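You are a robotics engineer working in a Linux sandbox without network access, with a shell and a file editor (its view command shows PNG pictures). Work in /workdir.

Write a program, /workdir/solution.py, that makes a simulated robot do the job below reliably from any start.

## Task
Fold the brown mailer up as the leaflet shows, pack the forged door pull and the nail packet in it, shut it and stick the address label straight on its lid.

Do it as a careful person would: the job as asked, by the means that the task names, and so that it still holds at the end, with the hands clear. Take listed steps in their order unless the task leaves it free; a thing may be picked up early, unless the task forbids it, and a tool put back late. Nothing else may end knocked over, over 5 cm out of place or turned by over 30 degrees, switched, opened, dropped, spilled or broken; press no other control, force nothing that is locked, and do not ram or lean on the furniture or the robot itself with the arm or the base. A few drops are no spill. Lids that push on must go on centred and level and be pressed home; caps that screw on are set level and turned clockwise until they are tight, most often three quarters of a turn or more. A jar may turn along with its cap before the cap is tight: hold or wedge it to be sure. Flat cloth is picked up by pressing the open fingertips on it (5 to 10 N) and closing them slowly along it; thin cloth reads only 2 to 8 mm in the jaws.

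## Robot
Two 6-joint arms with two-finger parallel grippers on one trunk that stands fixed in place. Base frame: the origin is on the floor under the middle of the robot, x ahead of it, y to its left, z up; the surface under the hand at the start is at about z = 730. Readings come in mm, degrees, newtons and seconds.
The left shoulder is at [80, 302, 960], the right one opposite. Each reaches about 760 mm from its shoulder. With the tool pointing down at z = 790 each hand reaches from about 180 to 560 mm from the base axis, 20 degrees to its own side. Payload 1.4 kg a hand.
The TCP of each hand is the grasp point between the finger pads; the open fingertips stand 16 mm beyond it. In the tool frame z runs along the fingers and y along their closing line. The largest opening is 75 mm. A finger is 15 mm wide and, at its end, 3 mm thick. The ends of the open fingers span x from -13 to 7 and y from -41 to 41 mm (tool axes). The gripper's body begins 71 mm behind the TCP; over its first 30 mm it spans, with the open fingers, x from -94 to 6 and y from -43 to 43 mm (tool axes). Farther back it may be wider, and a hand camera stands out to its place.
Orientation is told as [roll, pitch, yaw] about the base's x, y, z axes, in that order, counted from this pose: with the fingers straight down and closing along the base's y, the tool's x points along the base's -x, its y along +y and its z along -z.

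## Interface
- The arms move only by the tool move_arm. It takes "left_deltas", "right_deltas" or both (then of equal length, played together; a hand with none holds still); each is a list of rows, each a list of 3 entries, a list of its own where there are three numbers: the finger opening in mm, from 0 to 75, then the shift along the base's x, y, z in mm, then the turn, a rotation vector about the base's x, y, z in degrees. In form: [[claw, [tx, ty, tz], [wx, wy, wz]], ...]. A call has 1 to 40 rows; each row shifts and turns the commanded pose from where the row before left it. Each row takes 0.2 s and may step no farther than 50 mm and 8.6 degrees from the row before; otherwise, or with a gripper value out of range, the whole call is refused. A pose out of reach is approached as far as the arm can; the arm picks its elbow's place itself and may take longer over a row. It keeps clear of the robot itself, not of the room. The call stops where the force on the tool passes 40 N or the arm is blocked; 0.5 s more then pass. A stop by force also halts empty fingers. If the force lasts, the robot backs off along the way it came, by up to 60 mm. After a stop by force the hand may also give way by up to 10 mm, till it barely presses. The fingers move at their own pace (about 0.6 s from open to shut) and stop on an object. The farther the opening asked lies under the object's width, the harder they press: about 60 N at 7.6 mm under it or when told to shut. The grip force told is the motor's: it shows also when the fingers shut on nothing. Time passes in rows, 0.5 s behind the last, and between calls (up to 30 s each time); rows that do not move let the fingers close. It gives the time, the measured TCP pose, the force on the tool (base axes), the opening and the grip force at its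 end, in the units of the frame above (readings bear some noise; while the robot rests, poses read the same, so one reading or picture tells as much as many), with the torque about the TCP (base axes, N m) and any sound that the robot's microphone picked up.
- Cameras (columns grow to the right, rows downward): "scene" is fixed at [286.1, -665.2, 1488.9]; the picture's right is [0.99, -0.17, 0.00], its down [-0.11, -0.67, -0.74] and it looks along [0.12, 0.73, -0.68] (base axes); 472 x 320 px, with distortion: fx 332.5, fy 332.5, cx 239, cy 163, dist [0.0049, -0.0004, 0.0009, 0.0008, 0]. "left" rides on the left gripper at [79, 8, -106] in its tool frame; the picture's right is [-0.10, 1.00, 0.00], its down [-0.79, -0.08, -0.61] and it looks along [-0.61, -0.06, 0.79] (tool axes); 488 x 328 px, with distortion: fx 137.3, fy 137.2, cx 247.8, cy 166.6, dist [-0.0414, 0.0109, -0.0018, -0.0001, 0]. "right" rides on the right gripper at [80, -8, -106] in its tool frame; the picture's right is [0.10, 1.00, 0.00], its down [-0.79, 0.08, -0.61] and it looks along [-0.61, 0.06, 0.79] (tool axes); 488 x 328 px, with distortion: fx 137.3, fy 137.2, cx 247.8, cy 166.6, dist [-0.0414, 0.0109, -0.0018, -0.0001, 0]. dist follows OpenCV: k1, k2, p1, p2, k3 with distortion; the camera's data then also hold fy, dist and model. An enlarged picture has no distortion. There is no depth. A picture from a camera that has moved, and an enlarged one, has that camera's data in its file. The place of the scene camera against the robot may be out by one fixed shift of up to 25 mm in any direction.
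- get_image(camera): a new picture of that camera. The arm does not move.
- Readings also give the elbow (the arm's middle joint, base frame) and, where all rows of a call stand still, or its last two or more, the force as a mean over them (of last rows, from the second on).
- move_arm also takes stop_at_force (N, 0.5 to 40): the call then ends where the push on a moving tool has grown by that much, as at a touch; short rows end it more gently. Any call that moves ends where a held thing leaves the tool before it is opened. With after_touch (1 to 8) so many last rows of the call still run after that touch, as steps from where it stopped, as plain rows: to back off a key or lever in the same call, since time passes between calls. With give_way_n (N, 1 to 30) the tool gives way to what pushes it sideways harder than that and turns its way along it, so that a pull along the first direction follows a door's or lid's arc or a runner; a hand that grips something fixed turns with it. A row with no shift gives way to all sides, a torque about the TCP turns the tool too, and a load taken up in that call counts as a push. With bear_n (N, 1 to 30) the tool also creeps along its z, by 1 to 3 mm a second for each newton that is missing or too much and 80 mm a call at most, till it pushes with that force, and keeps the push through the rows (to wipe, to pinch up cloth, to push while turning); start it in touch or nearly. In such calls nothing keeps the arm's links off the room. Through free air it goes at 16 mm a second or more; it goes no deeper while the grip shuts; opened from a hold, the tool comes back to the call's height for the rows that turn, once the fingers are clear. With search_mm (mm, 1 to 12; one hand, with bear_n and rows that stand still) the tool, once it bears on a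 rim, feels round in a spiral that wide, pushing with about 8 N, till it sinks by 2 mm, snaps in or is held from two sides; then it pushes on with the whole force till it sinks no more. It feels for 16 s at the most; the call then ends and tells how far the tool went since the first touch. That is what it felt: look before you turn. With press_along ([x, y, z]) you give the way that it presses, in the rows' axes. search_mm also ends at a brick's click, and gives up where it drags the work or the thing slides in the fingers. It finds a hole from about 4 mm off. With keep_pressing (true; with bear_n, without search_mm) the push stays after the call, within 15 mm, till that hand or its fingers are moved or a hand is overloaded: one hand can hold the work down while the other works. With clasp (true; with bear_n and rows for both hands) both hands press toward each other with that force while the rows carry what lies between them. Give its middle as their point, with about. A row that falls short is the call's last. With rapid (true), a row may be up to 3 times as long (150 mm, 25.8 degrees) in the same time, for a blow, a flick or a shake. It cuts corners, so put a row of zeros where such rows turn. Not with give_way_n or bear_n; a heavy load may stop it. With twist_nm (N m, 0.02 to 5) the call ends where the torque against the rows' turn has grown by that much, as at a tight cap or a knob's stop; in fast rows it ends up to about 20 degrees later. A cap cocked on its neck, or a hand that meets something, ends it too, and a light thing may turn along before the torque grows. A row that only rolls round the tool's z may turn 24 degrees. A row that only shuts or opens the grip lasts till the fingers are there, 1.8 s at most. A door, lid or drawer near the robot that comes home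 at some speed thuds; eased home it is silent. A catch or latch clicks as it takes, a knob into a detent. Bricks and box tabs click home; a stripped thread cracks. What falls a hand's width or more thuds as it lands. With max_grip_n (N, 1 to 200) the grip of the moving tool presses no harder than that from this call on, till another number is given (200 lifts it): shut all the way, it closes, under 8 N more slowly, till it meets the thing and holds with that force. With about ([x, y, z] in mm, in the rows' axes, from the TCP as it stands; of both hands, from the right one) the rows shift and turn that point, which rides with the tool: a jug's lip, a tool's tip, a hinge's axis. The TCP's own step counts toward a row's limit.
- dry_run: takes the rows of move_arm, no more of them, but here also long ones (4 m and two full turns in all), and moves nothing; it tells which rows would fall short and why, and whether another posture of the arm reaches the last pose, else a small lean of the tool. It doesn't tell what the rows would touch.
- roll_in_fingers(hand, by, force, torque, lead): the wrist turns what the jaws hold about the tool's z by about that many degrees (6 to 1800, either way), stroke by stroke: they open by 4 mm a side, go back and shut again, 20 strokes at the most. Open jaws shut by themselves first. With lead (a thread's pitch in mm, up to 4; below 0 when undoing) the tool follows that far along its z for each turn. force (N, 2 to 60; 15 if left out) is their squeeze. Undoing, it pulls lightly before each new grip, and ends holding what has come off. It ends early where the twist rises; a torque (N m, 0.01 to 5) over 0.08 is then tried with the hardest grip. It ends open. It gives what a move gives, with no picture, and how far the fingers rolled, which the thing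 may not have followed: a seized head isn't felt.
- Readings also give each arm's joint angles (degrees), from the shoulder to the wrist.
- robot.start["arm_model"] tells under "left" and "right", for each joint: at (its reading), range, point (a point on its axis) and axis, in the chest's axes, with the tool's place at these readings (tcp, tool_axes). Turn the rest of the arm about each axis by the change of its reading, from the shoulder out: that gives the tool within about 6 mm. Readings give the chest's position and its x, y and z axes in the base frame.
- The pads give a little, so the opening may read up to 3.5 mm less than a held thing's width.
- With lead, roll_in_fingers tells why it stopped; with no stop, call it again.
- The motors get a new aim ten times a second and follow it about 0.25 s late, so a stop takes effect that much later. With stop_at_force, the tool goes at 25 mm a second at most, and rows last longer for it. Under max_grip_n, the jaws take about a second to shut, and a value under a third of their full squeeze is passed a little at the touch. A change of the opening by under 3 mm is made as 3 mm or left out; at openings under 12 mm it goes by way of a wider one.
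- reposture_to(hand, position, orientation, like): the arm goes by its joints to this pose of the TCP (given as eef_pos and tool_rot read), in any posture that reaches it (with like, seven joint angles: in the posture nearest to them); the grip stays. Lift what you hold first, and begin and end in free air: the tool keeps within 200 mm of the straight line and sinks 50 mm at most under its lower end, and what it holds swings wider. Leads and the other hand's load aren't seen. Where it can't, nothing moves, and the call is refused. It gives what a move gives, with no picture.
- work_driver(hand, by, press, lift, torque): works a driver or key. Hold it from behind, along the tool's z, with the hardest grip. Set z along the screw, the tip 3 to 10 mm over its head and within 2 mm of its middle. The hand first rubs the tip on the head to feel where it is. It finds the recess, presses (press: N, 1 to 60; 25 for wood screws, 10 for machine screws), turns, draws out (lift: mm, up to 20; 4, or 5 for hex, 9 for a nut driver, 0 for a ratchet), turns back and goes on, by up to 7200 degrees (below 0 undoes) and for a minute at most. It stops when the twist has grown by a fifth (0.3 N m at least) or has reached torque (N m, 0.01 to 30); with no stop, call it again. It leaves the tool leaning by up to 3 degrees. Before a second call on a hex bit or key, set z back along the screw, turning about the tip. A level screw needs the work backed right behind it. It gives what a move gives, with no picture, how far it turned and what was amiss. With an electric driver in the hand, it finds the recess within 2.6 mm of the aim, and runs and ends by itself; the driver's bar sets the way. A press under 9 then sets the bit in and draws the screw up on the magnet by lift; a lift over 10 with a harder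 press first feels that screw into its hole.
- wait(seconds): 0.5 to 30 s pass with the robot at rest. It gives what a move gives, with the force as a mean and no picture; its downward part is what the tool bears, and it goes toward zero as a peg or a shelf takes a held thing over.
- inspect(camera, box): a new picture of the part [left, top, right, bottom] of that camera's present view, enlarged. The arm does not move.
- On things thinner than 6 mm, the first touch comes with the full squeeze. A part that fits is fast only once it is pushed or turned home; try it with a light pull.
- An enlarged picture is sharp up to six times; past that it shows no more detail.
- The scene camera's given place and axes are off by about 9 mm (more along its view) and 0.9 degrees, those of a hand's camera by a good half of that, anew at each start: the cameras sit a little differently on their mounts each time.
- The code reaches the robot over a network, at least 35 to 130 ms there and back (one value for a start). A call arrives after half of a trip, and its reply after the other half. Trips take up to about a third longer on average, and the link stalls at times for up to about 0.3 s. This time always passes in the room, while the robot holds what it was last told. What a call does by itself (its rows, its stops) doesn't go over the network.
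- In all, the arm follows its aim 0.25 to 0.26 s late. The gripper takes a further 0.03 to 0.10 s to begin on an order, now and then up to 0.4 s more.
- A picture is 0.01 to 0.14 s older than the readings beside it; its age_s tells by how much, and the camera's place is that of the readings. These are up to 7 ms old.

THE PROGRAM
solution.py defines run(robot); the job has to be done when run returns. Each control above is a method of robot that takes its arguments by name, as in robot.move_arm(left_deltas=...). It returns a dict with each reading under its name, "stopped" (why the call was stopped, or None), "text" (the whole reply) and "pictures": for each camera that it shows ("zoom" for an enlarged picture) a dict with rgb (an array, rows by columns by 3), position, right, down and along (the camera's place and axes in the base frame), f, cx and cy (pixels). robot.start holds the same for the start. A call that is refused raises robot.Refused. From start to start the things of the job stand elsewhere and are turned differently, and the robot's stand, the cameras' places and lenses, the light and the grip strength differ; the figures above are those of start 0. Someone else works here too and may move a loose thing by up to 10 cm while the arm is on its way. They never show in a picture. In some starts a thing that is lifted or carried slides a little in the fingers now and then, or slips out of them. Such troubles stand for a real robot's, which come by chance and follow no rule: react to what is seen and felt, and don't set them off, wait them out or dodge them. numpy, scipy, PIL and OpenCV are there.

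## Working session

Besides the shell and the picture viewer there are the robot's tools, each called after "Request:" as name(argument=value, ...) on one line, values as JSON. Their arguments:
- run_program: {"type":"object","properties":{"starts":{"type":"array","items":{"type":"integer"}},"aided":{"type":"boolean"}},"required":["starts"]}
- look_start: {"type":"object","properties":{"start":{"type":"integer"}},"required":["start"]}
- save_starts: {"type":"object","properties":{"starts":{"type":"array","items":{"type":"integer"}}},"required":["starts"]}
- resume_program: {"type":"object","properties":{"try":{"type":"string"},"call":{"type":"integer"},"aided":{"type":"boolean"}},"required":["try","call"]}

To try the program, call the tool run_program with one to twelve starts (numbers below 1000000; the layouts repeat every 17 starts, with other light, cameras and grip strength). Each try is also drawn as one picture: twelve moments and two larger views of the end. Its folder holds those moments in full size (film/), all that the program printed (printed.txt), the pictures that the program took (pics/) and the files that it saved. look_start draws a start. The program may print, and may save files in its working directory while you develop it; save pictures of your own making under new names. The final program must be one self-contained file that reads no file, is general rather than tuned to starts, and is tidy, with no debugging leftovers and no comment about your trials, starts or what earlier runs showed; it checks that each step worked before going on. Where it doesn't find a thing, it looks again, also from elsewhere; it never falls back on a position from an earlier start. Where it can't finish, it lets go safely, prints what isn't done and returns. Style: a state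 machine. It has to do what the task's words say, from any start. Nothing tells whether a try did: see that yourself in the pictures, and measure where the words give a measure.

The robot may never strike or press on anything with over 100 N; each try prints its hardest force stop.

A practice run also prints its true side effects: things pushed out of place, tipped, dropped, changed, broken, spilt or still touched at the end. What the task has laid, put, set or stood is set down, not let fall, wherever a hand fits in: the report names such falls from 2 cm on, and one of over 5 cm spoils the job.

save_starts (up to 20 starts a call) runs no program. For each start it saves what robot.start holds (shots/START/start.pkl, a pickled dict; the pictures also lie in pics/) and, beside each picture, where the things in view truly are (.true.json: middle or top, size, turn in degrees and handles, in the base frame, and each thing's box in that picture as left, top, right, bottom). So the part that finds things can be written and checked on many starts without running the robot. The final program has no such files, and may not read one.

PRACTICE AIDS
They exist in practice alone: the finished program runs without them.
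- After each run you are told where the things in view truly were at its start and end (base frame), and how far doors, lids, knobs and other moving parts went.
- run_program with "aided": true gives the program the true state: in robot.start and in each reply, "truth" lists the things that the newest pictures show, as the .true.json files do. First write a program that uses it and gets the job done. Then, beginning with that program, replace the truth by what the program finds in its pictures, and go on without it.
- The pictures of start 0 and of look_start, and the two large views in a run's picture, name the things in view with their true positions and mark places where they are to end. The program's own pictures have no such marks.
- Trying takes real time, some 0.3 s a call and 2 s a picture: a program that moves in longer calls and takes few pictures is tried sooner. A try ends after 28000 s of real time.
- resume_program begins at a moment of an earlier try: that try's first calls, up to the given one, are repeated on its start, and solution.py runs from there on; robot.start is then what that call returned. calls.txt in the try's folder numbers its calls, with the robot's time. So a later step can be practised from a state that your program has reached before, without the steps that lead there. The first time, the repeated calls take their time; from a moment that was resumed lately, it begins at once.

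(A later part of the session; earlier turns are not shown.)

```bash
cd /workdir && cat src/c_rig.py src/b_arm.py src/j_plan.py
```

```text
# ---------------------------------------------------------------- moving

class Rig:
    """Both arms, moved by goals. `obstacles` holds the points that free moves keep clear of, and `cargo` those
    of what a hand carries, in its tool's frame."""

    def __init__(self, robot):
        self.robot, self.state = robot, robot.start
        self.arms = {h: Arm(robot.start, h) for h in HANDS}
        self.command, self.aim, self.slack, self.droop = {}, {}, {}, dict.fromkeys(HANDS, np.zeros(6))
        for hand in HANDS:
            self.relax(hand)
        self.claw = {h: float(np.clip(round(self.width(h)), 0, 75)) for h in HANDS}
        self.goal = {h: Goal(*self.pose(h), self.claw[h], ZERO, ZERO) for h in HANDS}
        self.obstacles = cKDTree([ZERO])
        self.cargo = dict.fromkeys(HANDS, NOTHING)
        self.bias = {h: ZERO for h in HANDS}
        self.clicks = 0

    def read(self, hand):
        angles = Rotation.from_euler('xyz', self.state[hand + '_tool_rot'], degrees=True)
        return vec(*self.state[hand + '_eef_pos']), angles.as_matrix() @ DOWN

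    def joints(self, hand):
        return self.arms[hand].solve(*self.read(hand))[0]

    def pose(self, hand, load=ZERO):
        arm = self.arms[hand]
        return arm.truly(self.joints(hand), arm.errors, load)

    def tip(self, hand):
        p, R = self.pose(hand)
        return p + R @ self.goal[hand].tip

    def force(self, hand):
        return vec(*self.state[hand + '_wrist_force'])

    def width(self, hand):
        return self.state[hand + '_gripper_width']

    def balls(self, hand):
        arm = self.arms[hand]
        return arm.cover(arm.bent(self.joints(hand), arm.errors), self.width(hand))

    def call(self, control, **arguments):
        self.state = getattr(self.robot, control)(**arguments)
        self.clicks += 'click' in self.state.get('heard', '')

    def relax(self, hand):
        """Goes on from where the arm is, as the robot does after a stop."""
        self.command[hand], self.aim[hand], self.slack[hand] = self.read(hand), self.joints(hand), np.zeros(6)

    def lead(self, hand, q):
        """The pose to command so that the joints come to rest at these angles, in spite of friction and droop."""
        self.slack[hand] = np.clip(self.slack[hand] + (q - self.aim[hand]) / LAG, -1, 1)
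        self.aim[hand] = q
        return self.arms[hand].forward(q + LAG * self.slack[hand] - self.droop[hand])[:2]

    def play(self, paths, speed, spin, **options):
        """Plays a list of (joint angles, opening) for each hand named."""
        paths = {h: [(*self.lead(h, q), claw) for q, claw in path] for h, path in paths.items()}
        now, rows, poses = dict(self.command), {h: [] for h in paths}, {h: [] for h in paths}
        for i in range(max(map(len, paths.values()))):
            ends = {h: path[min(i, len(path) - 1)] for h, path in paths.items()}
            steps = {h: (p - now[h][0], turn_of(R @ now[h][1].T)) for h, (p, R, _) in ends.items()}
            count = int(max(max(norm(d) / speed, norm(w) / spin) for d, w in steps.values())) + 1
            for h, (d, w) in steps.items():
                rows[h] += [[float(ends[h][2]), (d / count).tolist(), (w / count).tolist()]] * count
                poses[h] += [(now[h][0] + d * t, turn(w * t) @ now[h][1]) for t in np.arange(1, count + 1) / count]
                now[h] = ends[h][:2]
        for first in range(0, len(next(iter(rows.values()))), 40):
            part = slice(first, first + 40)
            self.call('move_arm', **{h + '_deltas': rows[h][part] for h in paths}, **options)
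            for h in paths:
                self.command[h], self.claw[h] = poses[h][part][-1], rows[h][part][-1][0]
            short = [f'{key}: {self.state[key]}' for key in self.state if 'out of reach' in key]
            if self.state['stopped'] or short:
                for h in paths:
                    self.relax(h)
                raise Trouble(self.state['stopped'] or short[0])

    def move(self, paths, speed=30, spin=7, **options):
        """Plays a list of goals for each hand named; speed and spin are mm and degrees a row."""
        readings = {h: [(self.arms[h].reading(g), g.claw) for g in path] for h, path in paths.items()}
        self.goal.update({h: path[-1] for h, path in paths.items()})
        self.play(readings, speed, spin, **options)

    def go(self, hand, *goals, **options):
        self.move({hand: list(goals)}, **options)

    def gaps(self, hand, q, claw):
        """What is left beyond the margins to the joints' limits, the things, the table, the trunk and the other arm."""
        arm, other = self.arms[hand], OTHER[hand]
        read, true = arm.cover(q, claw), arm.cover(arm.bent(q, arm.errors), claw)
        near = np.minimum(norm(true[:, :, None] - self.balls(other)),
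                          norm(read[:, :, None] - self.arms[other].cover(self.joints(other), self.width(other))))
        gaps = [self.obstacles.query(true, distance_upper_bound=120)[0].clip(0, 120) - 20, true[..., 2] - TABLE - 20,
                off_trunk(read) - 12, norm((read - arm.shoulder)[..., :2]) - 70,
                (near - RADII).min(-1) - 15]
        p, R = arm.truly(q, arm.errors)
        cargo = p[:, None] + np.r_[[ZERO], self.cargo[hand]] @ inverse(R)
        load = np.minimum(self.obstacles.query(cargo, distance_upper_bound=120)[0], cargo[..., 2] - TABLE).min(-1)
        return np.stack([arm.room(q) - 6, load - 15, *[(gap - RADII).min(-1) for gap in gaps]], -1)

    def route(self, hand, start, end, claw):
        """Joint angles between which straight moves are free. Margins are let off near a tight start or end."""
        ends = np.stack([start, end])
        least = self.gaps(hand, ends, claw) - 1.5

        def clear(q):
            away = norm(q[:, None] - ends)[..., None]
            return (self.gaps(hand, q, claw) >= np.minimum(0, (least + 0.4 * away).min(1))).all(-1)

        def free(a, b):
            return all(clear(np.linspace(a, b, int(abs(b - a).max() / step) + 2)).all() for step in (12, 1.5))

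        if free(start, end):
            return [start, end]
        chance = np.random.default_rng(0)
        for spread in (1, 2):
            along = chance.uniform(-0.3, 1.3, (500, 1)).clip(0, 1)
            vias = start + along * (end - start) + spread * chance.random((500, 1)) * chance.normal(0, 20, (500, 6))
            vias = vias[clear(vias)]
            reached = [], []
            for via in vias[np.argsort(norm(vias - start) + norm(vias - end))]:
                first, last = free(start, via), free(via, end)
                if first and last:
                    return [start, via, end]
                if first or last:
                    for other in sorted(reached[int(first)], key=lambda q: norm(q - via))[:2]:
                        if free(via, other):
                            return [start, via, other, end] if first else [start, other, via, end]
                    reached[int(last)].append(via)
        raise Trouble(f'no free way for the {hand} hand')

    def travel(self, hand, goal):
        """Goes to a goal by a way that keeps clear of everything."""
        arm = self.arms[hand]
        end = arm.reading(goal)
        if arm.room(end) < 0:
            raise Trouble(f'a pose is out of the {hand} hand\'s reach')
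        claw = max(goal.claw, self.width(hand))
        if self.gaps(hand, end[None], claw)[0, -1] < -30:
            raise Trouble(f'the {OTHER[hand]} arm is in the way')
        corners = self.route(hand, self.joints(hand), end, claw)
        path = []
        for a, b in zip(corners, corners[1:]):
            q = np.linspace(a, b, 120)
            p, R = arm.forward(q)[:2]
            rows = np.maximum(norm(np.diff(p, axis=0)) / 40, norm(turn_of(R[1:] @ inverse(R[:-1]))) / 7).cumsum()
            marks = np.searchsorted(rows, np.linspace(0, rows[-1], int(rows[-1]) + 2)[1:] - 1e-9) + 1
            path += [(q[k], goal.claw) for k in [*marks, marks[-1]]]
        self.goal[hand] = goal
        self.play({hand: path + path[-1:] * 2}, 49, 8.5)
        self.droop[hand] = np.clip(self.droop[hand] + self.joints(hand) - end, -3, 3)

    def follow(self, hand, path, speed=6, limit=18, every=2, again=0, pause=0, onward=False):
        """Plays a path against a load: after every few goals, the aim is moved by what the tip still lacks.
        A path that goes onward from the last one keeps what that had gathered."""
        bias = self.bias[hand] if onward else ZERO
        for first in [*range(0, len(path), every), *[len(path)] * again]:
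            part = path[first:first + every] or path[-1:]
            self.go(hand, *[goal.shifted(bias) for goal in part], speed=speed)
            if pause:
                self.wait(pause)
            self.bias[hand] = bias
            bias = bias + 0.75 * (part[-1].p - self.tip(hand))
            bias = bias * min(1, limit / max(norm(bias), 1e-6))

    def press(self, goals, force):
        """Sets hands down at their goals till they bear on what is there with about this force."""
        self.move({h: [goal.shifted(9 * UP)] for h, goal in goals.items()}, speed=15)
        free, push = {h: np.clip(self.force(h)[2], -3, 4) for h in goals}, dict.fromkeys(goals, 0.4 * force)
        while max(push.values()) < force + 36:
            self.move({h: [goal._replace(push=-push[h] * UP)] for h, goal in goals.items()}, speed=4)
            lack = {h: force + free[h] - self.force(h)[2] for h in goals}
            if max(lack.values()) < 2.5:
                return
            push = {h: push[h] + 0.75 * lack[h] for h in goals}
        raise Trouble('no surface under the fingers')

    def grip(self, hand, claw):
        self.goal[hand] = self.goal[hand]._replace(claw=claw)
        self.claw[hand] = claw
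        self.call('move_arm', **{hand + '_deltas': [[float(claw), [0, 0, 0], [0, 0, 0]]] * 2})
        return self.width(hand)

    def wait(self, seconds):
        self.call('wait', seconds=seconds)


# ---------------------------------------------------------------- arms

JOINTS = [0, 1, 3, 4, 5, 6]
JOINT_STIFFNESS = vec(250, 300, 300, 30, 25, 9)     # of the motors, N m per radian
LAG = vec(0.07, 0.25, 0.2, 0.45, 0.55, 0.5)         # by which friction makes each joint trail, degrees
FLEX = vec(0.05, 0.05, 0.15, 0.35, 0.35, 0.35)      # behind the encoders, degrees per N m
# An arm's errors: joint offsets, sag under its weight, play, and the shift and turn of its root and its camera.
OFFSET, SAG, PLAY, ROOT, MOUNT = (slice(first, first + 6) for first in range(0, 30, 6))
USUAL_ERRORS = np.r_[0, -1, 0.5, 0.2, -0.3, -0.3, 0, 0.08, 0.12, 0.36, 0.11, 0.1, 0, 0, 0, 0.08, 0.06, 0.7,
                     9, 0, -1, 0, -0.1, 0, np.zeros(6)]
ERROR_SPREAD = np.r_[0.9, 0.9, 0.9, 2.2, 2.2, 2.2, 0.01, 0.05, 0.1, 0.15, 0.15, 0.2, 0.01, 0.01, 0.01, 0.1, 0.1, 0.4,
                     7, 6, 3, 0.15, 0.15, 0.4, 5, 5, 5, 0.5, 0.5, 0.5]
# Balls that cover the gripper: centre in the tool frame, radius, and the side to which they open.
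GRIPPER = vec(*[(*ball, side) for side in (1, -1) for ball in (
    (1, 0, 12, 5), (-5, 0, -6, 12), (-15, 0, -28, 20), (-30, 0, -52, 24), (-70, 0, -56, 18))],
    *[(x, y, -84, 15, 0) for x in (-8, -44, -80) for y in (29, -29)],
    (-43, 0, -115, 32, 0), (35, 0, -125, 10, 0), (86, 0, -122, 19, 0))
RADII = np.r_[GRIPPER[:, 3], 34, 33, 50, 33, 26]


def off_trunk(points):
    """About how far points lie outside the room that the robot keeps free round its trunk."""
    return np.max([points[..., 0] - 165, abs(points[..., 1]) - 400, points[..., 2] - 960], 0)


class Arm:
    """Kinematics of one arm, and the map between its readings and where it truly is. All of it takes batches."""

    def __init__(self, start, hand):
        model = start['arm_model'][hand]
        chest, origin = np.array(start['chest axes']).T, np.array(start['chest position'])
        self.q0 = np.array(model['at'])[JOINTS]
        self.range = np.array(model['range'])[JOINTS]
        self.points = np.array(model['point'])[JOINTS] @ chest.T + origin
        self.axes = unit(np.array(model['axis'])[JOINTS] @ chest.T)
        self.p0 = chest @ model['tcp'] + origin
        self.R0 = turn(turn_of(chest @ np.array(model['tool_axes']).T))
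        P, A = self.points, self.axes
        wrist = P[4] + A[4] * ((P[5] - P[4]) @ A[4])
        self.shoulder = P[0]
        self.lengths = norm((P[1] - P[0])[:2]), norm(P[2] - P[1]), norm(P[3] - P[2]), norm(wrist - P[3])
        self.wrist = self.R0.T @ (wrist - self.p0)
        self.zero = np.zeros(6)
        self.zero = self.q0 - self.solve(self.p0, self.R0)[0]
        self.errors = USUAL_ERRORS.copy()

    def forward(self, q):
        """TCP, tool axes, joint axes and points on them."""
        R, t, axes, points = np.broadcast_to(np.eye(3), (*q.shape[:-1], 3, 3)), ZERO, [], []
        for k, (axis, point) in enumerate(zip(self.axes, self.points)):
            axes.append(R @ axis)
            points.append(R @ point + t)
            R = R @ about(axis, q[..., k] - self.q0[k])
            t = points[-1] - R @ point
        return R @ self.p0 + t, R @ self.R0, np.stack(axes, -2), np.stack(points, -2)

    def solve(self, p, R):
        """Joint angles, and the room that is left to the nearest limit in about degrees."""
        r0, l1, l2, l3 = self.lengths
        sense = np.sign(self.axes[0, 2])
        wrist = p + R @ self.wrist
        out = unit((wrist - self.shoulder) * [1, 1, 0])
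        z = R[..., 2]
        side = np.arcsin(np.clip(dot(z, np.cross(UP, out)), -1, 1))
        pitch = np.arctan2(dot(z, out), z[..., 2]) % (2 * np.pi)
        s, c = np.sin(pitch)[..., None], np.cos(pitch)[..., None]
        across = s * UP - c * out
        reach = wrist - l3 * (s * out + c * UP) - vec(*self.shoulder[:2], self.points[1, 2]) - r0 * out
        length = np.minimum(norm(reach), l1 + l2 - 1e-6)
        bend = np.arccos(np.clip((length ** 2 - l1 ** 2 - l2 ** 2) / (2 * l1 * l2), -1, 1))
        lift = np.arctan2(dot(reach, out), reach[..., 2]) - np.arcsin(np.minimum(l2 * np.sin(bend) / length, 1))
        roll = np.arctan2(dot(R[..., 1], across), -dot(R[..., 0], across))
        q = self.zero + np.degrees(np.stack([sense * np.radians(azimuth(out)), lift, bend, pitch - lift - bend,
                                             -sense * side, sense * roll], -1))
        return q, np.minimum(self.room(q), 0.7 * (l1 + l2 - norm(reach)))

    def room(self, q):
        return np.minimum(q - self.range[:, 0], self.range[:, 1] - q).min(-1)

    def cover(self, q, claw):
        """Centres of the balls that cover the gripper, the wrist and the forearm's end."""
        p, R, _, P = self.forward(q)
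        wrist, knuckle = p + R @ self.wrist, P[..., 3, :]
        back = unit(P[..., 2, :] - knuckle)
        links = [wrist, wrist + 70 * unit(P[..., 4, :] - wrist), *[knuckle + k * back for k in (-9, 70, 130)]]
        gripper = GRIPPER[:, :3] + GRIPPER[:, 4:] * vec(0, claw / 2, 0)
        return np.concatenate([p[..., None, :] + gripper @ inverse(R), np.stack(links, -2)], -2)

    def torques(self, q, load=ZERO):
        """Joint torques from the arm's weight and from a load at the TCP."""
        p, R, A, P = self.forward(q)
        masses = [(1, 1.3, P[..., 1:3, :].mean(-2)), (2, 1.0, P[..., 2:4, :].mean(-2)), (3, 0.45, P[..., 4, :]),
                  (4, 0.4, P[..., 5, :]), (5, 0.6, p + R @ vec(-43, 0, -90))]
        weight = sum(dot(A, np.cross(centre[..., None, :] - P, -9.81e-3 * mass * UP)) * (np.arange(6) <= link)
                     for link, mass, centre in masses)
        return weight, dot(A, np.cross(p[..., None, :] - P, load / 1000))

    def bent(self, q, errors, load=ZERO):
        """The true joint angles at these readings."""
        weight, extra = self.torques(q, load)
        return (q + errors[..., OFFSET] + errors[..., SAG] * weight + FLEX * extra
                + errors[..., PLAY] * np.tanh((weight + extra) / 0.03))

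    def truly(self, q, errors, load=ZERO):
        """Where the tool truly is at these readings."""
        p, R = self.forward(self.bent(q, errors, load))[:2]
        swing, middle = turn(errors[..., ROOT][..., 3:]), vec(380, 0, TABLE)
        return apply(swing, p - middle) + middle + errors[..., ROOT][..., :3], swing @ R

    def reading(self, goal):
        """The joint angles to aim at for a goal."""
        p, R = goal.tcp(), goal.R
        for _ in range(4):
            q, room = self.solve(p, R)
            if room < -15:
                raise Trouble('a pose is out of reach')
            got, axes = self.truly(q, self.errors)
            p, R = p + goal.tcp() - got, goal.R @ axes.T @ R
        q = self.solve(p, R)[0]
        _, _, A, P = self.forward(q)
        return q + np.degrees(dot(A, np.cross(p + R @ goal.tip - P, goal.push / 1000)) / JOINT_STIFFNESS)


# ---------------------------------------------------------------- where to work

# A stage's poses, the yaw that suits it, and the hand that works, with the place's mirror at 1.
Stage = namedtuple('Stage', 'poses yaw hand')
STAGES = {'walls': Stage(wall_poses, -180, 'left'), 'side': Stage(side_poses, -90, 'right'),
          'wing': Stage(wing_poses, -90, 'right'), 'tuck': Stage(tuck_poses, -90, 'right'),
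          'shut': Stage(shut_poses, -90, 'right')}
# A way to take the label: the hand, the fingers' turn toward the label's long side, and their slope.
Pinch = namedtuple('Pinch', 'hand turn slope')


def hands_of(stage, mirror):
    hand = STAGES[stage].hand
    return (hand, OTHER[hand])[::mirror]


def carried(places, points):
    """Points given for the mailer at the origin, with the mailer at each of these places (x, y, yaw)."""
    return points @ inverse(Rz(places[..., 2])) + places[..., None, :] * [1, 1, 0]


def poses_at(places, goals):
    return (carried(places, np.array([goal.tcp() for goal in goals])),
            Rz(places[:, None, 2]) @ np.array([goal.R for goal in goals]))


def posture(arm, p, R, claw=40):
    """The leeway that an arm has from its limits and from the trunk in these poses, and the balls that cover it."""
    q, room = arm.solve(p, R)
    read = 2 * q - arm.bent(q, arm.errors)
    balls = arm.cover(read, claw)
    trunk = (off_trunk(balls) - RADII).min(-1)
    return np.minimum(np.minimum(room, arm.room(read)) - 3, trunk / 2), arm.cover(q, claw)


def apart(balls, others):
    return (norm(balls[..., :, None, :] - others[..., None, :, :]) - RADII[:, None] - RADII).min((-1, -2))


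def clearance(tree, points, radii=0):
    return (tree.query(points, distance_upper_bound=85)[0].clip(0, 85) - radii).min(-1)


def rim_of(shape):
    return placed(np.r_[0, 0, 0, shape[3:]], RIM_PANEL[::3], RIM[::3])


def assess(rig, stage, mirror, shape, places, trees):
    """The arms' least leeway through a stage at each place, and how far it all keeps from each tree's points."""
    pairs = STAGES[stage].poses(Place(ZERO, 0, mirror))
    leeways, balls = zip(*[posture(rig.arms[hand], *poses_at(places, goals))
                           for hand, goals in zip(hands_of(stage, mirror), zip(*pairs))])
    rim = carried(places, rim_of(shape))
    return (np.min(leeways, (0, 2)), apart(*balls).min(1),
            [np.minimum(clearance(tree, rim), clearance(tree, np.concatenate(balls, 1), RADII).min(1)) for tree in trees])


class Bench:
    """What stands on the bench, and where there is room to work."""

    def __init__(self, rig, views, places):
        self.rig, self.places, self.edge = rig, places, near_edge(views)
        self.furniture = furniture(views, places['label'])

    def fixed(self):
        return np.r_[self.furniture, outline_of('label', self.places['label'])]

    def loose(self):
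        return {name: outline_of(name, place) for name, place in self.places.items() if name != 'label'}

    def points(self, without=None):
        return np.concatenate([self.fixed(), *[points for name, points in self.loose().items() if name != without]])

    def stations(self, stage, mirror, shape):
        """Places for a stage, the present one first; the merit of each; and which loose things are in its way."""
        fixed, loose = cKDTree(self.fixed()), self.loose()
        usual = vec(380, 40, STAGES[stage].yaw if mirror > 0 else 180 - STAGES[stage].yaw)
        places = usual + grid(np.arange(-60, 81, 20), np.arange(-180, 281, 20), span(48, 8))
        pairs = STAGES[stage].poses(Place(ZERO, 0, mirror))
        for hand, goals in zip(hands_of(stage, mirror), zip(*pairs)):
            places = places[self.rig.arms[hand].solve(*poses_at(places, goals))[1].min(1) > 2]
        places = np.r_[[shape[:3]], places[clearance(fixed, carried(places, rim_of(shape))) > 8]]
        leeway, gap, (free, *others) = assess(self.rig, stage, mirror, shape, places,
                                              [fixed, *map(cKDTree, loose.values())])
        blocked = {name: room < 12 for name, room in zip(loose, others)}
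        footing = carried(places, grid((-60, 60), (-54, 54), [0]))[..., 0].min(1) - self.edge + 5
        odd = np.hypot(norm((places - usual)[:, :2]) / 60, wrap(places - usual)[:, 2] / 12)
        far = np.hypot(norm((places - shape[:3])[:, :2]) / 150, wrap(places - shape[:3])[:, 2] / 45)
        merit = np.min([leeway, (free - 8) / 2, footing], 0).clip(None, 10) + gap.clip(None, 8) / 2 - odd - far
        if stage == 'shut':
            merit += np.max(list(self.labelling(places).values()), 0) - 8
        return places, merit - 3 * sum(blocked.values()), blocked

    def labelling(self, places):
        """How well each way of taking the label suits, with the shut box at each of these places."""
        label, fixed, merits = self.places['label'], cKDTree(self.fixed()), {}
        feeder = cKDTree(np.r_[self.furniture, label.world(grid(span(60, 6), np.arange(2, 120, 6), np.arange(0, 76, 6)))])
        for hand, arm in self.rig.arms.items():
            L, P = Place(label.xy, label.yaw, -SIDE[hand]), Place(ZERO, 0, -SIDE[hand])
            dabs = [dab(P, -38, 15), dab(P, 38, 2)]
            helper = posture(self.rig.arms[OTHER[hand]], *poses_at(places, dabs), 24)[0].min(1)
            for angle in range(25, 101, 10):
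                pinches = [Pinch(hand, angle, slope) for slope in range(12, 40, 5)]
                goals = [label_pinch(L, pinch, *step) for pinch in pinches for step in ((36, 95), (30, 73), (0, 73), (8, 105))]
                leeway, balls = posture(arm, *poses_at(ZERO[None], goals), 26)
                reach = np.minimum(leeway, clearance(feeder, balls[..., 10:, :], RADII[10:]) + 5).reshape(-1, 4).min(1)
                merit = reach.clip(None, 8) - np.arange(len(pinches)) ** 2 / 5 - abs(angle - 70) / 15
                pinch = pinches[merit.argmax()]
                lays = [label_lay(P, pinch, 70, back=20), label_lay(P, pinch, 6), label_lay(P, pinch, 10, out=45)]
                leeway, balls = posture(arm, *poses_at(places, lays), 10)
                room = np.minimum(np.minimum(leeway, clearance(fixed, balls, RADII)).min(1), helper)
                merits[pinch] = merit.max() + (room - 8).clip(None, 0)
        return merits

    def way(self, shape, end):
        """Two straight legs that take the mailer to a place, and the loose things that lie in their way."""
        start, rim = shape[:3], rim_of(shape)
        fixed, loose = cKDTree(self.fixed()), {name: cKDTree(points) for name, points in self.loose().items()}
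        detours = grid(span(125, 25), span(175, 25), span(45, 15))
        vias = between(start, end).mean(0) + detours[np.argsort(norm(detours * (1, 1, 3)))]
        least = min(12, clearance(fixed, carried(np.stack([start, end]), rim)).min() - 3)
        vias = vias[(vias[:, 0] > max(self.edge + 40, 270)) & (clearance(fixed, carried(vias, rim)) > least)]
        ways = []
        for via in [end, *vias[:150]]:
            legs = between(start, via), between(via, end)
            swept = carried(np.concatenate(legs), rim)
            if clearance(fixed, swept).min() > least:
                ways.append((legs, [name for name, tree in loose.items() if clearance(tree, swept[2:]).min() < 9]))
                if not ways[-1][1] or len(ways) > 25:
                    break
        if not ways:
            raise Trouble('no way to move the mailer')
        return min(ways, key=lambda way: len(way[1]))

    def parking(self, name, swept):
        """A place to the side for a loose thing, away from these points."""
        side = np.sign(self.places[name].xy[1])
        places = grid(np.arange(self.edge + 90, 520, 20), side * np.arange(400, 561, 20), [0])
        outline = carried(places, outline_of(name, Place(ZERO, 0))[::5])
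        room = np.minimum(clearance(cKDTree(self.points(without=name)), outline), clearance(cKDTree(swept), outline))
        return Place(places[(room + abs(places[:, 1]) / 8 - abs(places[:, 0] - 360) / 30).argmax()], 0)


def between(start, end):
    """Places along the straight way from one to another."""
    step = np.r_[(end - start)[:2], wrap(end[2] - start[2])]
    return start + np.linspace(0, 1, int(norm(step / (12, 12, 3))) + 2)[:, None] * step
```

```bash
cd /workdir && cat dev/h.py tr; grep -n "==\|TROUBLE" runs/081_start10/trace.txt | cut -c1-150
```

```text
# ================= dev harness (not part of the final program) =================
import pickle, traceback, os, time
HOOK = True; RIG = []
np.set_printoptions(precision=1, suppress=True, linewidth=200)
class Pk(pickle.Pickler):
    def persistent_id(s, o):
        if isinstance(o, Spy): return '@'
        if isinstance(o, type) and globals().get(o.__name__) is o: return o.__name__
class Unpk(pickle.Unpickler):
    spy = None
    def persistent_load(s, k): return s.spy if k == '@' else globals()[k]
def short(name): return name.replace('brown mailer ', '')
class Spy:
    def __init__(s, robot):
        s.r = robot; s.start = robot.start; s.Refused = robot.Refused; s.n = 0; s.truth = {}; s.log = []; s.looks = []; s.moves = []; s.truth0 = None; s.last = robot.start; s.tag = ''; s.note(robot.start); s.out = open('trace.txt', 'w')
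    def note(s, r):
        for t in r.get('truth', []): s.truth[short(t['name'])] = t
        if s.tag in ('', 'survey'): s.truth0 = s.truth.get('brown mailer')
    def __getattr__(s, name):
        f = getattr(s.r, name)
        def call(**k):
            s.n += 1; cmd = dict(RIG[0].command) if RIG else None; r = f(**k)
            if name == 'move_arm': s.moves.append(dict(n=s.n, cmd=cmd, k=k, tag=s.tag, r={a: b for a, b in r.items() if a not in ('pictures', 'truth', 'text')}))
            if r.get('pictures'):
                s.note(r); s.log.append(dict(n=s.n, tag=s.tag, cam=k.get('camera'), pic=list(r['pictures'].values())[0], truth=r.get('truth'), all=dict(s.truth), state={a: b for a, b in s.last.items() if a not in ('pictures', 'truth', 'text', 'arm_model')}))
            elif 't' in r:
                s.last = r; fr = [f for f in traceback.extract_stack() if f.filename == traceback.extract_stack()[-1].filename and JOB0 < f.lineno < JOB1]
                print(s.n, f"{r['t']:.0f}s", name, '/'.join(f'{f.name}:{f.lineno - JOB0}' for f in fr[-2:]), *[f"{h[0]}F{np.round(r[h + '_wrist_force']).astype(int)} g{r[h + '_gripper_width']}" for h in HANDS], r.get('heard', ''), r['stopped'] or '', file=s.out, flush=True)
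            return r
        return call
def log(*a): print(*a, file=SPY.out, flush=True)
def peek(job, tag, at):
    job.eyes.take('scene', at + grid((-70, 70), (-70, 70), (-20, 40))); t = SPY.truth['address label']; b = SPY.truth['brown mailer']; B = Place(b['centre'], b['yaw'])
    log(f'#{SPY.n}', tag, t['centre'], t['yaw'], 'box', B.local(t['centre']), round(wrap(t['yaw'] - b['yaw'])), 'tilt', t['tilt'], np.array(t['foot_top_z']) - 730)
TRUE = {'front': 'front wall', 'back': 'back wall', 'lid': 'lid', 'tuck': 'tuck flap'}
for mark, sd in (('+', 'right'), ('-', 'left')): TRUE.update({k + mark: f'{sd} {v}' for k, v in {'front ear': 'front ear', 'back ear': 'back ear', 'wing': 'lid wing', 'outer': 'outer wall', 'top': 'wall top', 'inner': 'inner wall'}.items()})
def true_shape(T, gauge):
    A, B = gauge; t = T['brown mailer']
    return np.r_[B.world(A.local(t['centre']))[:2], wrap(t['yaw'] + B.yaw - A.yaw), [T.get(TRUE[n], {}).get('now', 0) for n in NAMES[1:]]]
def brief(shape): return f'({shape[0]:.0f},{shape[1]:.0f},{shape[2]:.0f}) ' + ' '.join(f"{''.join(w[0] for w in n.split())}{n[-1] if n[-1] in '+-' else n[1]}{shape[AT[n]]:.0f}" for n in NAMES[1:] if abs(shape[AT[n]]) > 2.5)
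REAL = Tracker.estimate
def estimate(self, views, guess, moved, slide):
    if not hasattr(self, 'gauge'): t = SPY.truth0; self.gauge = Place(t['centre'], t['yaw']), Place(self.eyes.flat(), self.eyes.flat()[2])
    true = true_shape(SPY.truth, self.gauge); fr = [f for f in traceback.extract_stack() if JOB0 < f.lineno < JOB1 and f.filename == traceback.extract_stack()[-1].filename]
    fit = REAL(self, views, guess, moved, slide); miss = np.r_[(fit.shape - true)[:2], wrap(fit.shape - true)[2:]]
    SPY.looks.append(dict(n=SPY.n, where='/'.join(f'{f.name}:{f.lineno - JOB0}' for f in fr[1:-1]), before=self.shape.copy(), guess=guess.copy(), expected=moved, locked=set(self.locked), slide=slide, true=true.copy(), got=fit.shape.copy(), share=fit.share(), tilt=SPY.truth['brown mailer']['tilt'], unknowns=self.eyes.unknowns, wood=self.eyes.wood, loads=[v.load for v in views]))
    bad = abs(miss) > np.r_[7, 7, 3, np.full(len(miss) - 3, 18)]
    log(f'#{SPY.n}', fr[-2].name, brief(true), f'ERR {miss[:3]} {fit.share():.2f}', *[f'{n}:{miss[AT[n]]:.0f}' for n in NAMES[1:] if abs(miss[AT[n]]) > 6 and n not in self.locked], 'BAD' * int(bad.any()))
    if TRUTH: fit.shape = np.where(bad | (TRUTH == 1), true, fit.shape); fit.found = fit.expected
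    return fit
if HOOK: Tracker.estimate = estimate
def save(job, state):
    with open(f'ck_{SPY.n}.pkl', 'wb') as f: Pk(f).dump(dict(job=job, state=state, n=SPY.n, truth=SPY.truth, start={k: v for k, v in SPY.start.items() if k != 'truth'}))
    log(f'== {state} @{SPY.n} cpu {time.process_time() - T0:.0f}')
def load(path, spy=None):
    with open(path, 'rb') as f: u = Unpk(f); u.spy = spy; return u.load()
def run(robot):
    global SPY, T0
    SPY = spy = Spy(robot); T0 = time.process_time(); w0 = time.time(); state = None
    try:
        if RESUME:
            ck = load(f'/workdir/runs/{RESUME[0]}/ck_{RESUME[1]}.pkl', spy); job, state = ck['job'], ck['state']
            spy.n, spy.truth, spy.start = ck['n'], ck['truth'], ck['start']; spy.tag = state; spy.truth0 = ck['truth']['brown mailer']; spy.last = job.rig.state
            if not hasattr(job.eyes, 'lenses'): job.eyes.lenses = {}; [job.eyes.take(c) for c in (*HANDS, 'scene')]
            if not hasattr(job.tracker, 'locked') and job.tracker: job.tracker.locked = set()
            if not hasattr(job.eyes, 'cameras'): job.eyes.cameras = CAMERAS
            state = GOTO or state
            for f in os.listdir(f'/workdir/runs/{RESUME[0]}'):
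                if f.startswith('ck_') and int(f[3:-4]) <= spy.n: open(f, 'wb').write(open(f'/workdir/runs/{RESUME[0]}/{f}', 'rb').read())
        else:
            job = Job(spy); state = job.FIRST
        RIG.append(job.rig)
        while state and state not in (STOP, 'done'):
            save(job, state); spy.tag = state; state = job.step(state)
        save(job, state)
    except Exception as e:
        t = ''.join(traceback.format_exception(e)[-3:]) if not isinstance(e, Trouble) else f'TROUBLE #{spy.n} {state}: {e} {[(f.name, f.lineno - JOB0) for f in traceback.extract_tb(e.__traceback__) if JOB0 < f.lineno < JOB1]}'
        print(t); log(t)
    finally:
        print(f'{state} @{spy.n} cpu {time.process_time() - T0:.0f} wall {time.time() - w0:.0f}'); pickle.dump(spy.log, open('log.pkl', 'wb')); pickle.dump(spy.moves, open('moves.pkl', 'wb')); pickle.dump(spy.looks, open('looks.pkl', 'wb'))
#!/bin/bash
# ./tr RUN from to : compact trace
awk -v a=$2 -v b=$3 '{n=$1; sub(/^#/,"",n); if (n+0>0) c=n+0; if (c>=a && c<=b) print}' runs/$1/trace.txt | sed 's/move_arm //; s/step:[0-9]*\///; s/ [0-9]*s / /; s/\[ */[/g; s/  */ /g; s/ $//' | tr '\n' ';'; echo
1:== survey @0 cpu 0
25:== curl_lid @48 cpu 25
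61:== front_wall @89 cpu 30
111:== raise_lid @145 cpu 36
131:== back_wall @168 cpu 40
180:== ears @224 cpu 49
229:TROUBLE ears an ear does not stay in
232:== ears @286 cpu 60
272:TROUBLE ears an ear does not stay in
275:== ears @337 cpu 69
356:TROUBLE ears an ear does not stay in
359:== ears @437 cpu 96
386:TROUBLE ears an ear does not stay in
389:== ears @473 cpu 103
416:TROUBLE ears an ear does not stay in
417:TROUBLE #507 ears: an ear does not stay in [('step', 712), ('ears', 481)]
```

```bash
cd /workdir && ./tr 081_start10 168 290 | cut -c1-7000
```

```text
#168 watch (333,2,-6) fr95 ba38 li15 tu8 fe+-40 fe--40 ERR [1.5 -0.5 0.2] 0.75;== back_wall @168 cpu 40;#171 watch (333,2,-6) fr95 ba38 li15 tu8 fe+-40 fe--40 ERR [1.8 -0.6 0.1] 0.75;172 back_wall:428/approach:168 lF[1 0 2] g0.0 rF[2 0 -1] g74.8;173 back_wall:428/approach:168 lF[0 0 1] g0.0 rF[-4 -3 0] g0.0;174 back_wall:429 lF[1 -1 2] g0.0 rF[-1 0 4] g0.0;175 back_wall:429 lF[0 0 2] g0.0 rF[-1 -2 15] g0.0;176 back_wall:429 lF[0 0 2] g0.0 rF[2 -4 25] g0.0;177 back_wall:429 lF[0 0 1] g0.0 rF[1 -3 26] g0.0;178 back_wall:429 lF[0 0 2] g0.0 rF[0 -4 29] g0.0;179 back_wall:430 lF[0 1 -1] g0.0 rF[2 -4 28] g0.0;180 back_wall:431 lF[3 2 -5] g0.0 rF[2 -5 28] g0.0;181 back_wall:431 lF[5 4 -4] g0.0 rF[2 -4 27] g0.0;182 back_wall:432 lF[2 4 -3] g0.0 rF[1 -4 28] g0.0;183 back_wall:432 lF[-3 9 3] g0.0 rF[1 -4 27] g0.0;184 back_wall:432 lF[-6 11 5] g0.0 rF[1 -5 26] g0.0;185 wait back_wall:434 lF[-3 10 6] g0.0 rF[2 -6 28] g0.0;186 back_wall:435 lF[-4 -1 3] g0.0 rF[2 -5 28] g0.0;187 back_wall:436 lF[-1 -1 3] g0.0 rF[4 2 -2] g0.0;#190 back_wall (332,2,-6) fr94 ba67 tu6 fe+-40 fe--40 ERR [2.7 -0.3 -0.2] 0.68;191 back_wall:438 lF[-2 0 2] g0.0 rF[0 1 3] g0.0;192 back_wall:439 lF[-1 0 2] g0.0 rF[-4 -2 2] g0.0;193 back_wall:439 lF[-1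 0 1] g0.0 rF[-1 -4 12] g0.0;194 back_wall:439 lF[-1 0 1] g0.0 rF[-2 -6 19] g0.0;195 back_wall:440/crease:395 lF[-2 0 1] g0.0 rF[1 -7 20] g0.0;196 back_wall:440/crease:395 lF[0 0 -3] g0.0 rF[2 -5 19] g0.0;197 back_wall:440/crease:395 lF[1 2 -4] g0.0 rF[1 -5 18] g0.0;198 back_wall:440/crease:395 lF[1 2 -2] g0.0 rF[2 -5 19] g0.0;199 back_wall:440/crease:395 lF[-5 5 3] g0.0 rF[1 -6 18] g0.0;200 back_wall:440/crease:395 lF[-3 5 3] g0.0 rF[2 -5 20] g0.0;201 back_wall:440/crease:395 lF[-5 5 4] g0.0 rF[1 -6 19] g0.0;#204 crease (331,-6,-8) fr94 ba121 tu6 fe+-40 fe--40 ERR [1.8 2.6 1. ] 0.64;205 back_wall:440/crease:398 lF[-5 7 3] g0.0 rF[2 -6 18] g0.0;206 wait back_wall:440/crease:398 lF[-3 7 2] g0.0 rF[1 -6 19] g0.0;207 back_wall:440/crease:398 lF[-4 8 3] g0.0 rF[1 -7 19] g0.0;208 wait back_wall:440/crease:398 lF[-4 7 3] g0.0 rF[0 -6 19] g0.0;209 back_wall:440/crease:398 lF[-4 10 8] g0.0 rF[2 -6 19] g0.0;210 wait back_wall:440/crease:398 lF[1 6 6] g0.0 rF[0 -6 20] g0.0;211 back_wall:440/crease:398 lF[4 9 15] g0.0 rF[2 -6 18] g0.0;212 wait back_wall:440/crease:398 lF[4 8 11] g0.0 rF[1 -7 18] g0.0;213 back_wall:440/crease:398 lF[-2 14 17] g0.0 rF[2 -7 18] g0.0;214 wait back_wall:440/crease:398 lF[0 13 14] g0.0 rF[2 -6 19] g0.0;215 back_wall:440/crease:398 lF[-2 13 19] g0.0 rF[1 -7 19] g0.0;216 wait back_wall:440/crease:398 lF[-1 13 18] g0.0 rF[1 -7 19] g0.0;217 wait back_wall:440/crease:400 lF[2 12 16] g0.0 rF[1 -6 18] g0.0;218 back_wall:441 lF[-3 -2 3] g0.0 rF[2 -7 18] g0.0;219 back_wall:443 lF[0 0 -4] g0.0 rF[3 2 -2] g0.0;220 watch:66/face:73 lF[2 1 -4] g0.0 rF[5 0 0] g75.0;221 watch:66/face:73 lF[3 0 -1] g75.0 rF[3 0 0] g75.0;#224 watch (328,-6,-6) fr94 ba89 tu6 fe+-40 be+-16 fe--40 be--16 ERR [1.5 -2.2 0.2] 0.79;== ears @224 cpu 49;#227 watch (328,-6,-6) fr94 ba89 tu6 fe+-40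 be+-16 fe--40 be--16 ERR [1.2 -2.2 0.2] 0.80;228 carry:152/retire:171 lF[4 0 0] g75.0 rF[-4 4 -3] g75.0;229 take_wall:174/approach:168 lF[0 -1 2] g43.9 rF[-4 2 -2] g75.0;230 carry:153/take_wall:175 lF[-4 5 1] g43.9 rF[-3 3 -1] g75.0;231 carry:153/take_wall:176 lF[-4 6 1] g43.9 rF[-3 3 -1] g75.0;232 carry:153/take_wall:177 lF[-4 6 2] g2.1 rF[-3 2 -2] g75.0;233 station:104/carry:154 lF[-6 3 8] g2.1 rF[-2 3 -1] g75.0;234 carry:157/leave_wall:181 lF[-6 3 7] g2.1 rF[-1 1 -1] g75.0;235 carry:157/leave_wall:182 lF[-1 0 0] g40.0 rF[-1 1 0] g75.0;236 carry:157/leave_wall:183 lF[0 -1 -2] g40.0 rF[-2 2 -1] g75.0;237 watch:66/face:73 lF[-2 1 -4] g75.0 rF[-2 2 0] g75.0;238 watch:66/face:73 lF[0 0 -2] g75.0 rF[0 0 2] g75.0;#241 watch (415,-13,-87) fr94 ba88 tu6 fe+-40 be+-16 fe--40 be--16 ERR [-0.2 -0.9 -0.5] 0.72;242 take_wall:174/approach:168 lF[0 0 -1] g75.0 rF[0 -1 3] g43.9;243 hold_box:454/take_wall:175 lF[0 0 -1] g75.0 rF[0 0 2] g43.9;244 hold_box:454/take_wall:176 lF[0 0 -2] g75.0 rF[-1 -2 2] g43.9;245 hold_box:454/take_wall:177 lF[0 -2 -1] g75.0 rF[-5 -3 2] g2.1;246 ears:460/hold_box:455 lF[1 0 -2] g75.0 rF[0 0 14] g2.1;#249 hold_box (409,-14,-88) fr92 ba87 tu6 fe+-39 be+-16 fe--39 be--16 ERR [0.5 -1.3 -0.1] 0.74;250 ears:467 lF[3 -2 -1] g0.0 rF[0 -1 13] g2.1;251 ears:471 lF[0 0 3] g0.0 rF[1 -1 13] g2.1;252 ears:472 lF[-3 -1 3] g0.0 rF[0 -3 13] g2.1;253 ears:472 lF[-5 2 3] g0.0 rF[0 -2 14] g2.1;254 ears:473 lF[-2 3 3] g0.0 rF[0 -2 13] g2.1;255 ears:473 lF[5 0 -3] g0.0 rF[0 -3 13] g2.1;256 ears:473 lF[4 -1 -5] g0.0 rF[-1 -3 14] g2.1;257 wait ears:474 lF[0 0 -1] g0.0 rF[0 -2 14] g2.1;258 ears:475 lF[3 -1 -4] g0.0 rF[0 -3 14] g2.1;259 ears:476 lF[-1 -2 -2] g0.0 rF[2 -1 14] g2.1;#262 ears (409,-14,-88) fr92 ba87 tu6 fe+-39 be+-16 fe-88 be--16 ERR [0.3 -1.5 -0.1] 0.78;263 ears:469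 lF[-5 -1 1] g0.0 rF[1 0 13] g2.1;264 ears:470 lF[-4 0 3] g0.0 rF[1 1 13] g2.1;265 ears:471 lF[8 6 -1] g0.0 rF[0 -1 14] g2.1;266 ears:472 lF[5 1 -4] g0.0 rF[1 -1 12] g2.1;267 ears:472 lF[4 0 -2] g0.0 rF[1 -1 13] g2.1;268 ears:473 lF[-4 4 4] g0.0 rF[2 -2 12] g2.1;269 ears:473 lF[-4 2 3] g0.0 rF[0 0 13] g2.1;270 ears:473 lF[-5 2 5] g0.0 rF[0 -1 13] g2.1;271 wait ears:474 lF[-3 2 3] g0.0 rF[1 0 12] g2.1;272 ears:475 lF[5 -1 -5] g0.0 rF[0 -1 13] g2.1;273 ears:476 lF[0 -1 -3] g0.0 rF[1 -2 14] g2.1;#276 ears (409,-14,-88) fr92 ba74 tu6 fe+-39 be+-16 fe-71 be-25 ERR [-0.8 0.6 0.4] 0.55 back:12 front ear-:16 back ear-:-7;277 ears:478/leave_wall:181 lF[2 -1 -4] g0.0 rF[6 3 -4] g2.1;278 ears:478/leave_wall:182 lF[1 -1 -4] g0.0 rF[0 1 -2] g40.0;279 ears:478/leave_wall:183 lF[1 0 -3] g0.0 rF[0 1 -2] g40.0;280 watch:66/face:73 lF[1 -1 -3] g0.0 rF[2 0 0] g75.0;281 watch:66/face:73 lF[2 0 -2] g74.8 rF[1 -1 -1] g75.0;#284 watch (406,-14,-88) fr90 ba74 tu6 fe+-39 be+-16 fe-71 be-25 ERR [-0.5 -0.8 0.1] 0.52 back:10 front ear-:16 back ear-:-8;TROUBLE ears an ear does not stay in;285 let_go:84 lF[-3 -1 -1] g74.8 rF[2 0 0] g75.0;286 let_go:84 lF[-4 -2 0] g74.8 rF[-2 -2 -4] g75.0;== ears @286 cpu 60;287 watch:66/face:73 lF[-3 -2 -1] g74.8 rF[3 2 2] g75.0;288 watch:66/face:73 lF[4 2 0] g74.8 rF[3 2 3] g75.0;
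```

```bash
cd /workdir && for s in 3 5 7 10 12; do echo "-- $s"; awk '/== back_wall/{f=1} /== ears/{if(f)exit} f' runs/081_start$s/trace.txt | grep -E "ERR|wait" | cut -c1-170; done
```

```text
-- 3
#231 watch (336,4,5) fr94 ba37 li20 tu6 fe+-39 fe--39 ERR [ 1.  -0.5  0.2] 0.78 
244 424s wait step:712/back_wall:434 lF[-4 10  5] g0.0 rF[ 3 -5 25] g0.0  
#249 back_wall (336,3,5) fr94 ba66 tu9 fe+-39 fe--39 ERR [-0.2  1.2  0.2] 0.75 
#264 crease (336,-4,5) fr94 ba117 tu9 fe+-39 fe--39 ERR [1.9 0.4 0.2] 0.78 
266 448s wait back_wall:440/crease:398 lF[-5  6  2] g0.0 rF[ 3 -5 21] g0.0  
268 452s wait back_wall:440/crease:398 lF[-4  8  3] g0.0 rF[ 3 -6 21] g0.0  
270 455s wait back_wall:440/crease:398 lF[-6 10  7] g0.0 rF[ 3 -6 21] g0.0  
272 458s wait back_wall:440/crease:398 lF[-2 12 12] g0.0 rF[ 3 -6 20] g0.0  
274 461s wait back_wall:440/crease:398 lF[-3 13 15] g0.0 rF[ 2 -6 20] g0.0  
276 464s wait back_wall:440/crease:398 lF[-5 14 15] g0.0 rF[ 4 -6 20] g0.0  
277 473s wait back_wall:440/crease:400 lF[-2 13 15] g0.0 rF[ 3 -6 21] g0.0  
#284 watch (336,-4,5) fr94 ba88 tu8 fe+-39 be+-15 fe--39 be--15 ERR [ 0.8 -0.2  0.6] 0.79 
-- 5
#179 watch (359,50,-3) fr94 ba38 li19 tu7 fe+-40 fe--40 ERR [ 2.  -0.2  0.4] 0.80 
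192 343s wait step:712/back_wall:434 lF[6 8 1] g0.0 rF[ 1 -5 28] g0.0  
#197 back_wall (359,50,-3) fr94 ba66 tu6 fe+-40 fe--40 ERR [1.7 0.8 0.5] 0.76 
#211 crease (358,43,-6) fr94 ba120 tu6 fe+-40 fe--40 ERR [ 2.2 -0.2  1.2] 0.71 
213 368s wait back_wall:440/crease:398 lF[-4  7  3] g0.0 rF[ 1 -8 19] g0.0  
215 371s wait back_wall:440/crease:398 lF[-4  8  3] g0.0 rF[ 1 -7 20] g0.0  
217 374s wait back_wall:440/crease:398 lF[0 9 8] g0.0 rF[ 0 -8 18] g0.0  
219 377s wait back_wall:440/crease:398 lF[-4 14 14] g0.0 rF[ 2 -8 18] g0.0  
221 380s wait back_wall:440/crease:398 lF[-1 14 17] g0.0 rF[ 0 -8 19] g0.0  
223 383s wait back_wall:440/crease:398 lF[-1 16 18] g0.0 rF[ 0 -8 19] g0.0  
224 392s wait back_wall:440/crease:400 lF[ 1 13 15] g0.0 rF[ 1 -9 18] g0.0  
#231 watch (357,43,-5) fr94 ba91 tu6 fe+-40 be+-23 fe--40 be--23 ERR [ 2.2 -1.   0.4] 0.81 
-- 7
#167 watch (369,32,3) fr94 ba38 li19 tu7 fe+-38 fe--38 ERR [-1.1  0.8  0.9] 0.75 lid:-8 
180 318s wait step:712/back_wall:434 lF[-1 10  2] g0.0 rF[ 2 -5 25] g0.0  
#185 back_wall (368,32,3) fr94 ba67 tu6 fe+-38 fe--38 ERR [0.3 1.  1. ] 0.64 
#200 crease (368,23,3) fr94 ba119 tu6 fe+-38 fe--38 ERR [1.6 0.7 0.5] 0.64 
202 343s wait back_wall:440/crease:398 lF[-6  6  2] g0.0 rF[ 1 -5 20] g0.0  
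204 346s wait back_wall:440/crease:398 lF[-5  8  3] g0.0 rF[ 2 -5 19] g0.0  
206 350s wait back_wall:440/crease:398 lF[-2 10  8] g0.0 rF[ 1 -5 19] g0.0  
208 353s wait back_wall:440/crease:398 lF[-2 13 13] g0.0 rF[ 2 -4 19] g0.0  
210 356s wait back_wall:440/crease:398 lF[ 0 15 18] g0.0 rF[ 2 -4 20] g0.0  
212 359s wait back_wall:440/crease:398 lF[-2 16 20] g0.0 rF[ 2 -4 19] g0.0  
213 368s wait back_wall:440/crease:400 lF[ 0 14 16] g0.0 rF[ 3 -5 19] g0.0  
#220 watch (368,23,3) fr94 ba93 tu6 fe+-38 be+-28 fe--38 be--28 ERR [ 0.5 -0.4  0.4] 0.73 
-- 10
#171 watch (333,2,-6) fr95 ba38 li15 tu8 fe+-40 fe--40 ERR [ 1.8 -0.6  0.1] 0.75 
185 315s wait step:712/back_wall:434 lF[-3 10  6] g0.0 rF[ 2 -6 28] g0.0  
#190 back_wall (332,2,-6) fr94 ba67 tu6 fe+-40 fe--40 ERR [ 2.7 -0.3 -0.2] 0.68 
#204 crease (331,-6,-8) fr94 ba121 tu6 fe+-40 fe--40 ERR [1.8 2.6 1. ] 0.64 
206 339s wait back_wall:440/crease:398 lF[-3  7  2] g0.0 rF[ 1 -6 19] g0.0  
208 342s wait back_wall:440/crease:398 lF[-4  7  3] g0.0 rF[ 0 -6 19] g0.0  
210 345s wait back_wall:440/crease:398 lF[1 6 6] g0.0 rF[ 0 -6 20] g0.0  
212 348s wait back_wall:440/crease:398 lF[ 4  8 11] g0.0 rF[ 1 -7 18] g0.0  
214 351s wait back_wall:440/crease:398 lF[ 0 13 14] g0.0 rF[ 2 -6 19] g0.0  
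216 354s wait back_wall:440/crease:398 lF[-1 13 18] g0.0 rF[ 1 -7 19] g0.0  
217 363s wait back_wall:440/crease:400 lF[ 2 12 16] g0.0 rF[ 1 -6 18] g0.0  
#224 watch (328,-6,-6) fr94 ba89 tu6 fe+-40 be+-16 fe--40 be--16 ERR [ 1.5 -2.2  0.2] 0.79 
-- 12
#210 watch (361,66,0) fr95 ba38 li19 tu6 fe+-40 fe--40 ERR [-1.3 -0.9  1. ] 0.68 lid:-7 
223 413s wait step:712/back_wall:434 lF[5 7 1] g0.0 rF[ 0 -3 25] g0.0  
#227 back_wall (360,65,0) fr95 ba68 tu4 fe+-40 fe--40 ERR [-0.6  2.3  0.6] 0.74 
#241 crease (360,58,0) fr95 ba119 tu4 fe+-40 fe--40 ERR [-0.5  3.7  1.8] 0.63 
243 436s wait back_wall:440/crease:398 lF[-4  4  2] g0.0 rF[ 1 -7 20] g0.0  
245 439s wait back_wall:440/crease:398 lF[-4  6  3] g0.0 rF[ 2 -6 22] g0.0  
247 443s wait back_wall:440/crease:398 lF[-4  8  6] g0.0 rF[ 0 -6 21] g0.0  
249 446s wait back_wall:440/crease:398 lF[-2 10 12] g0.0 rF[ 2 -6 21] g0.0  
251 449s wait back_wall:440/crease:398 lF[-4 11 15] g0.0 rF[ 1 -6 21] g0.0  
253 451s wait back_wall:440/crease:398 lF[-3 11 16] g0.0 rF[ 2 -6 20] g0.0  
254 460s wait back_wall:440/crease:400 lF[-2 11 15] g0.0 rF[ 2 -6 20] g0.0  
#260 watch (359,59,0) fr95 ba88 tu5 fe+-40 be+-14 fe--40 be--14 ERR [-0.7 -3.9  0.4] 0.79 
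```

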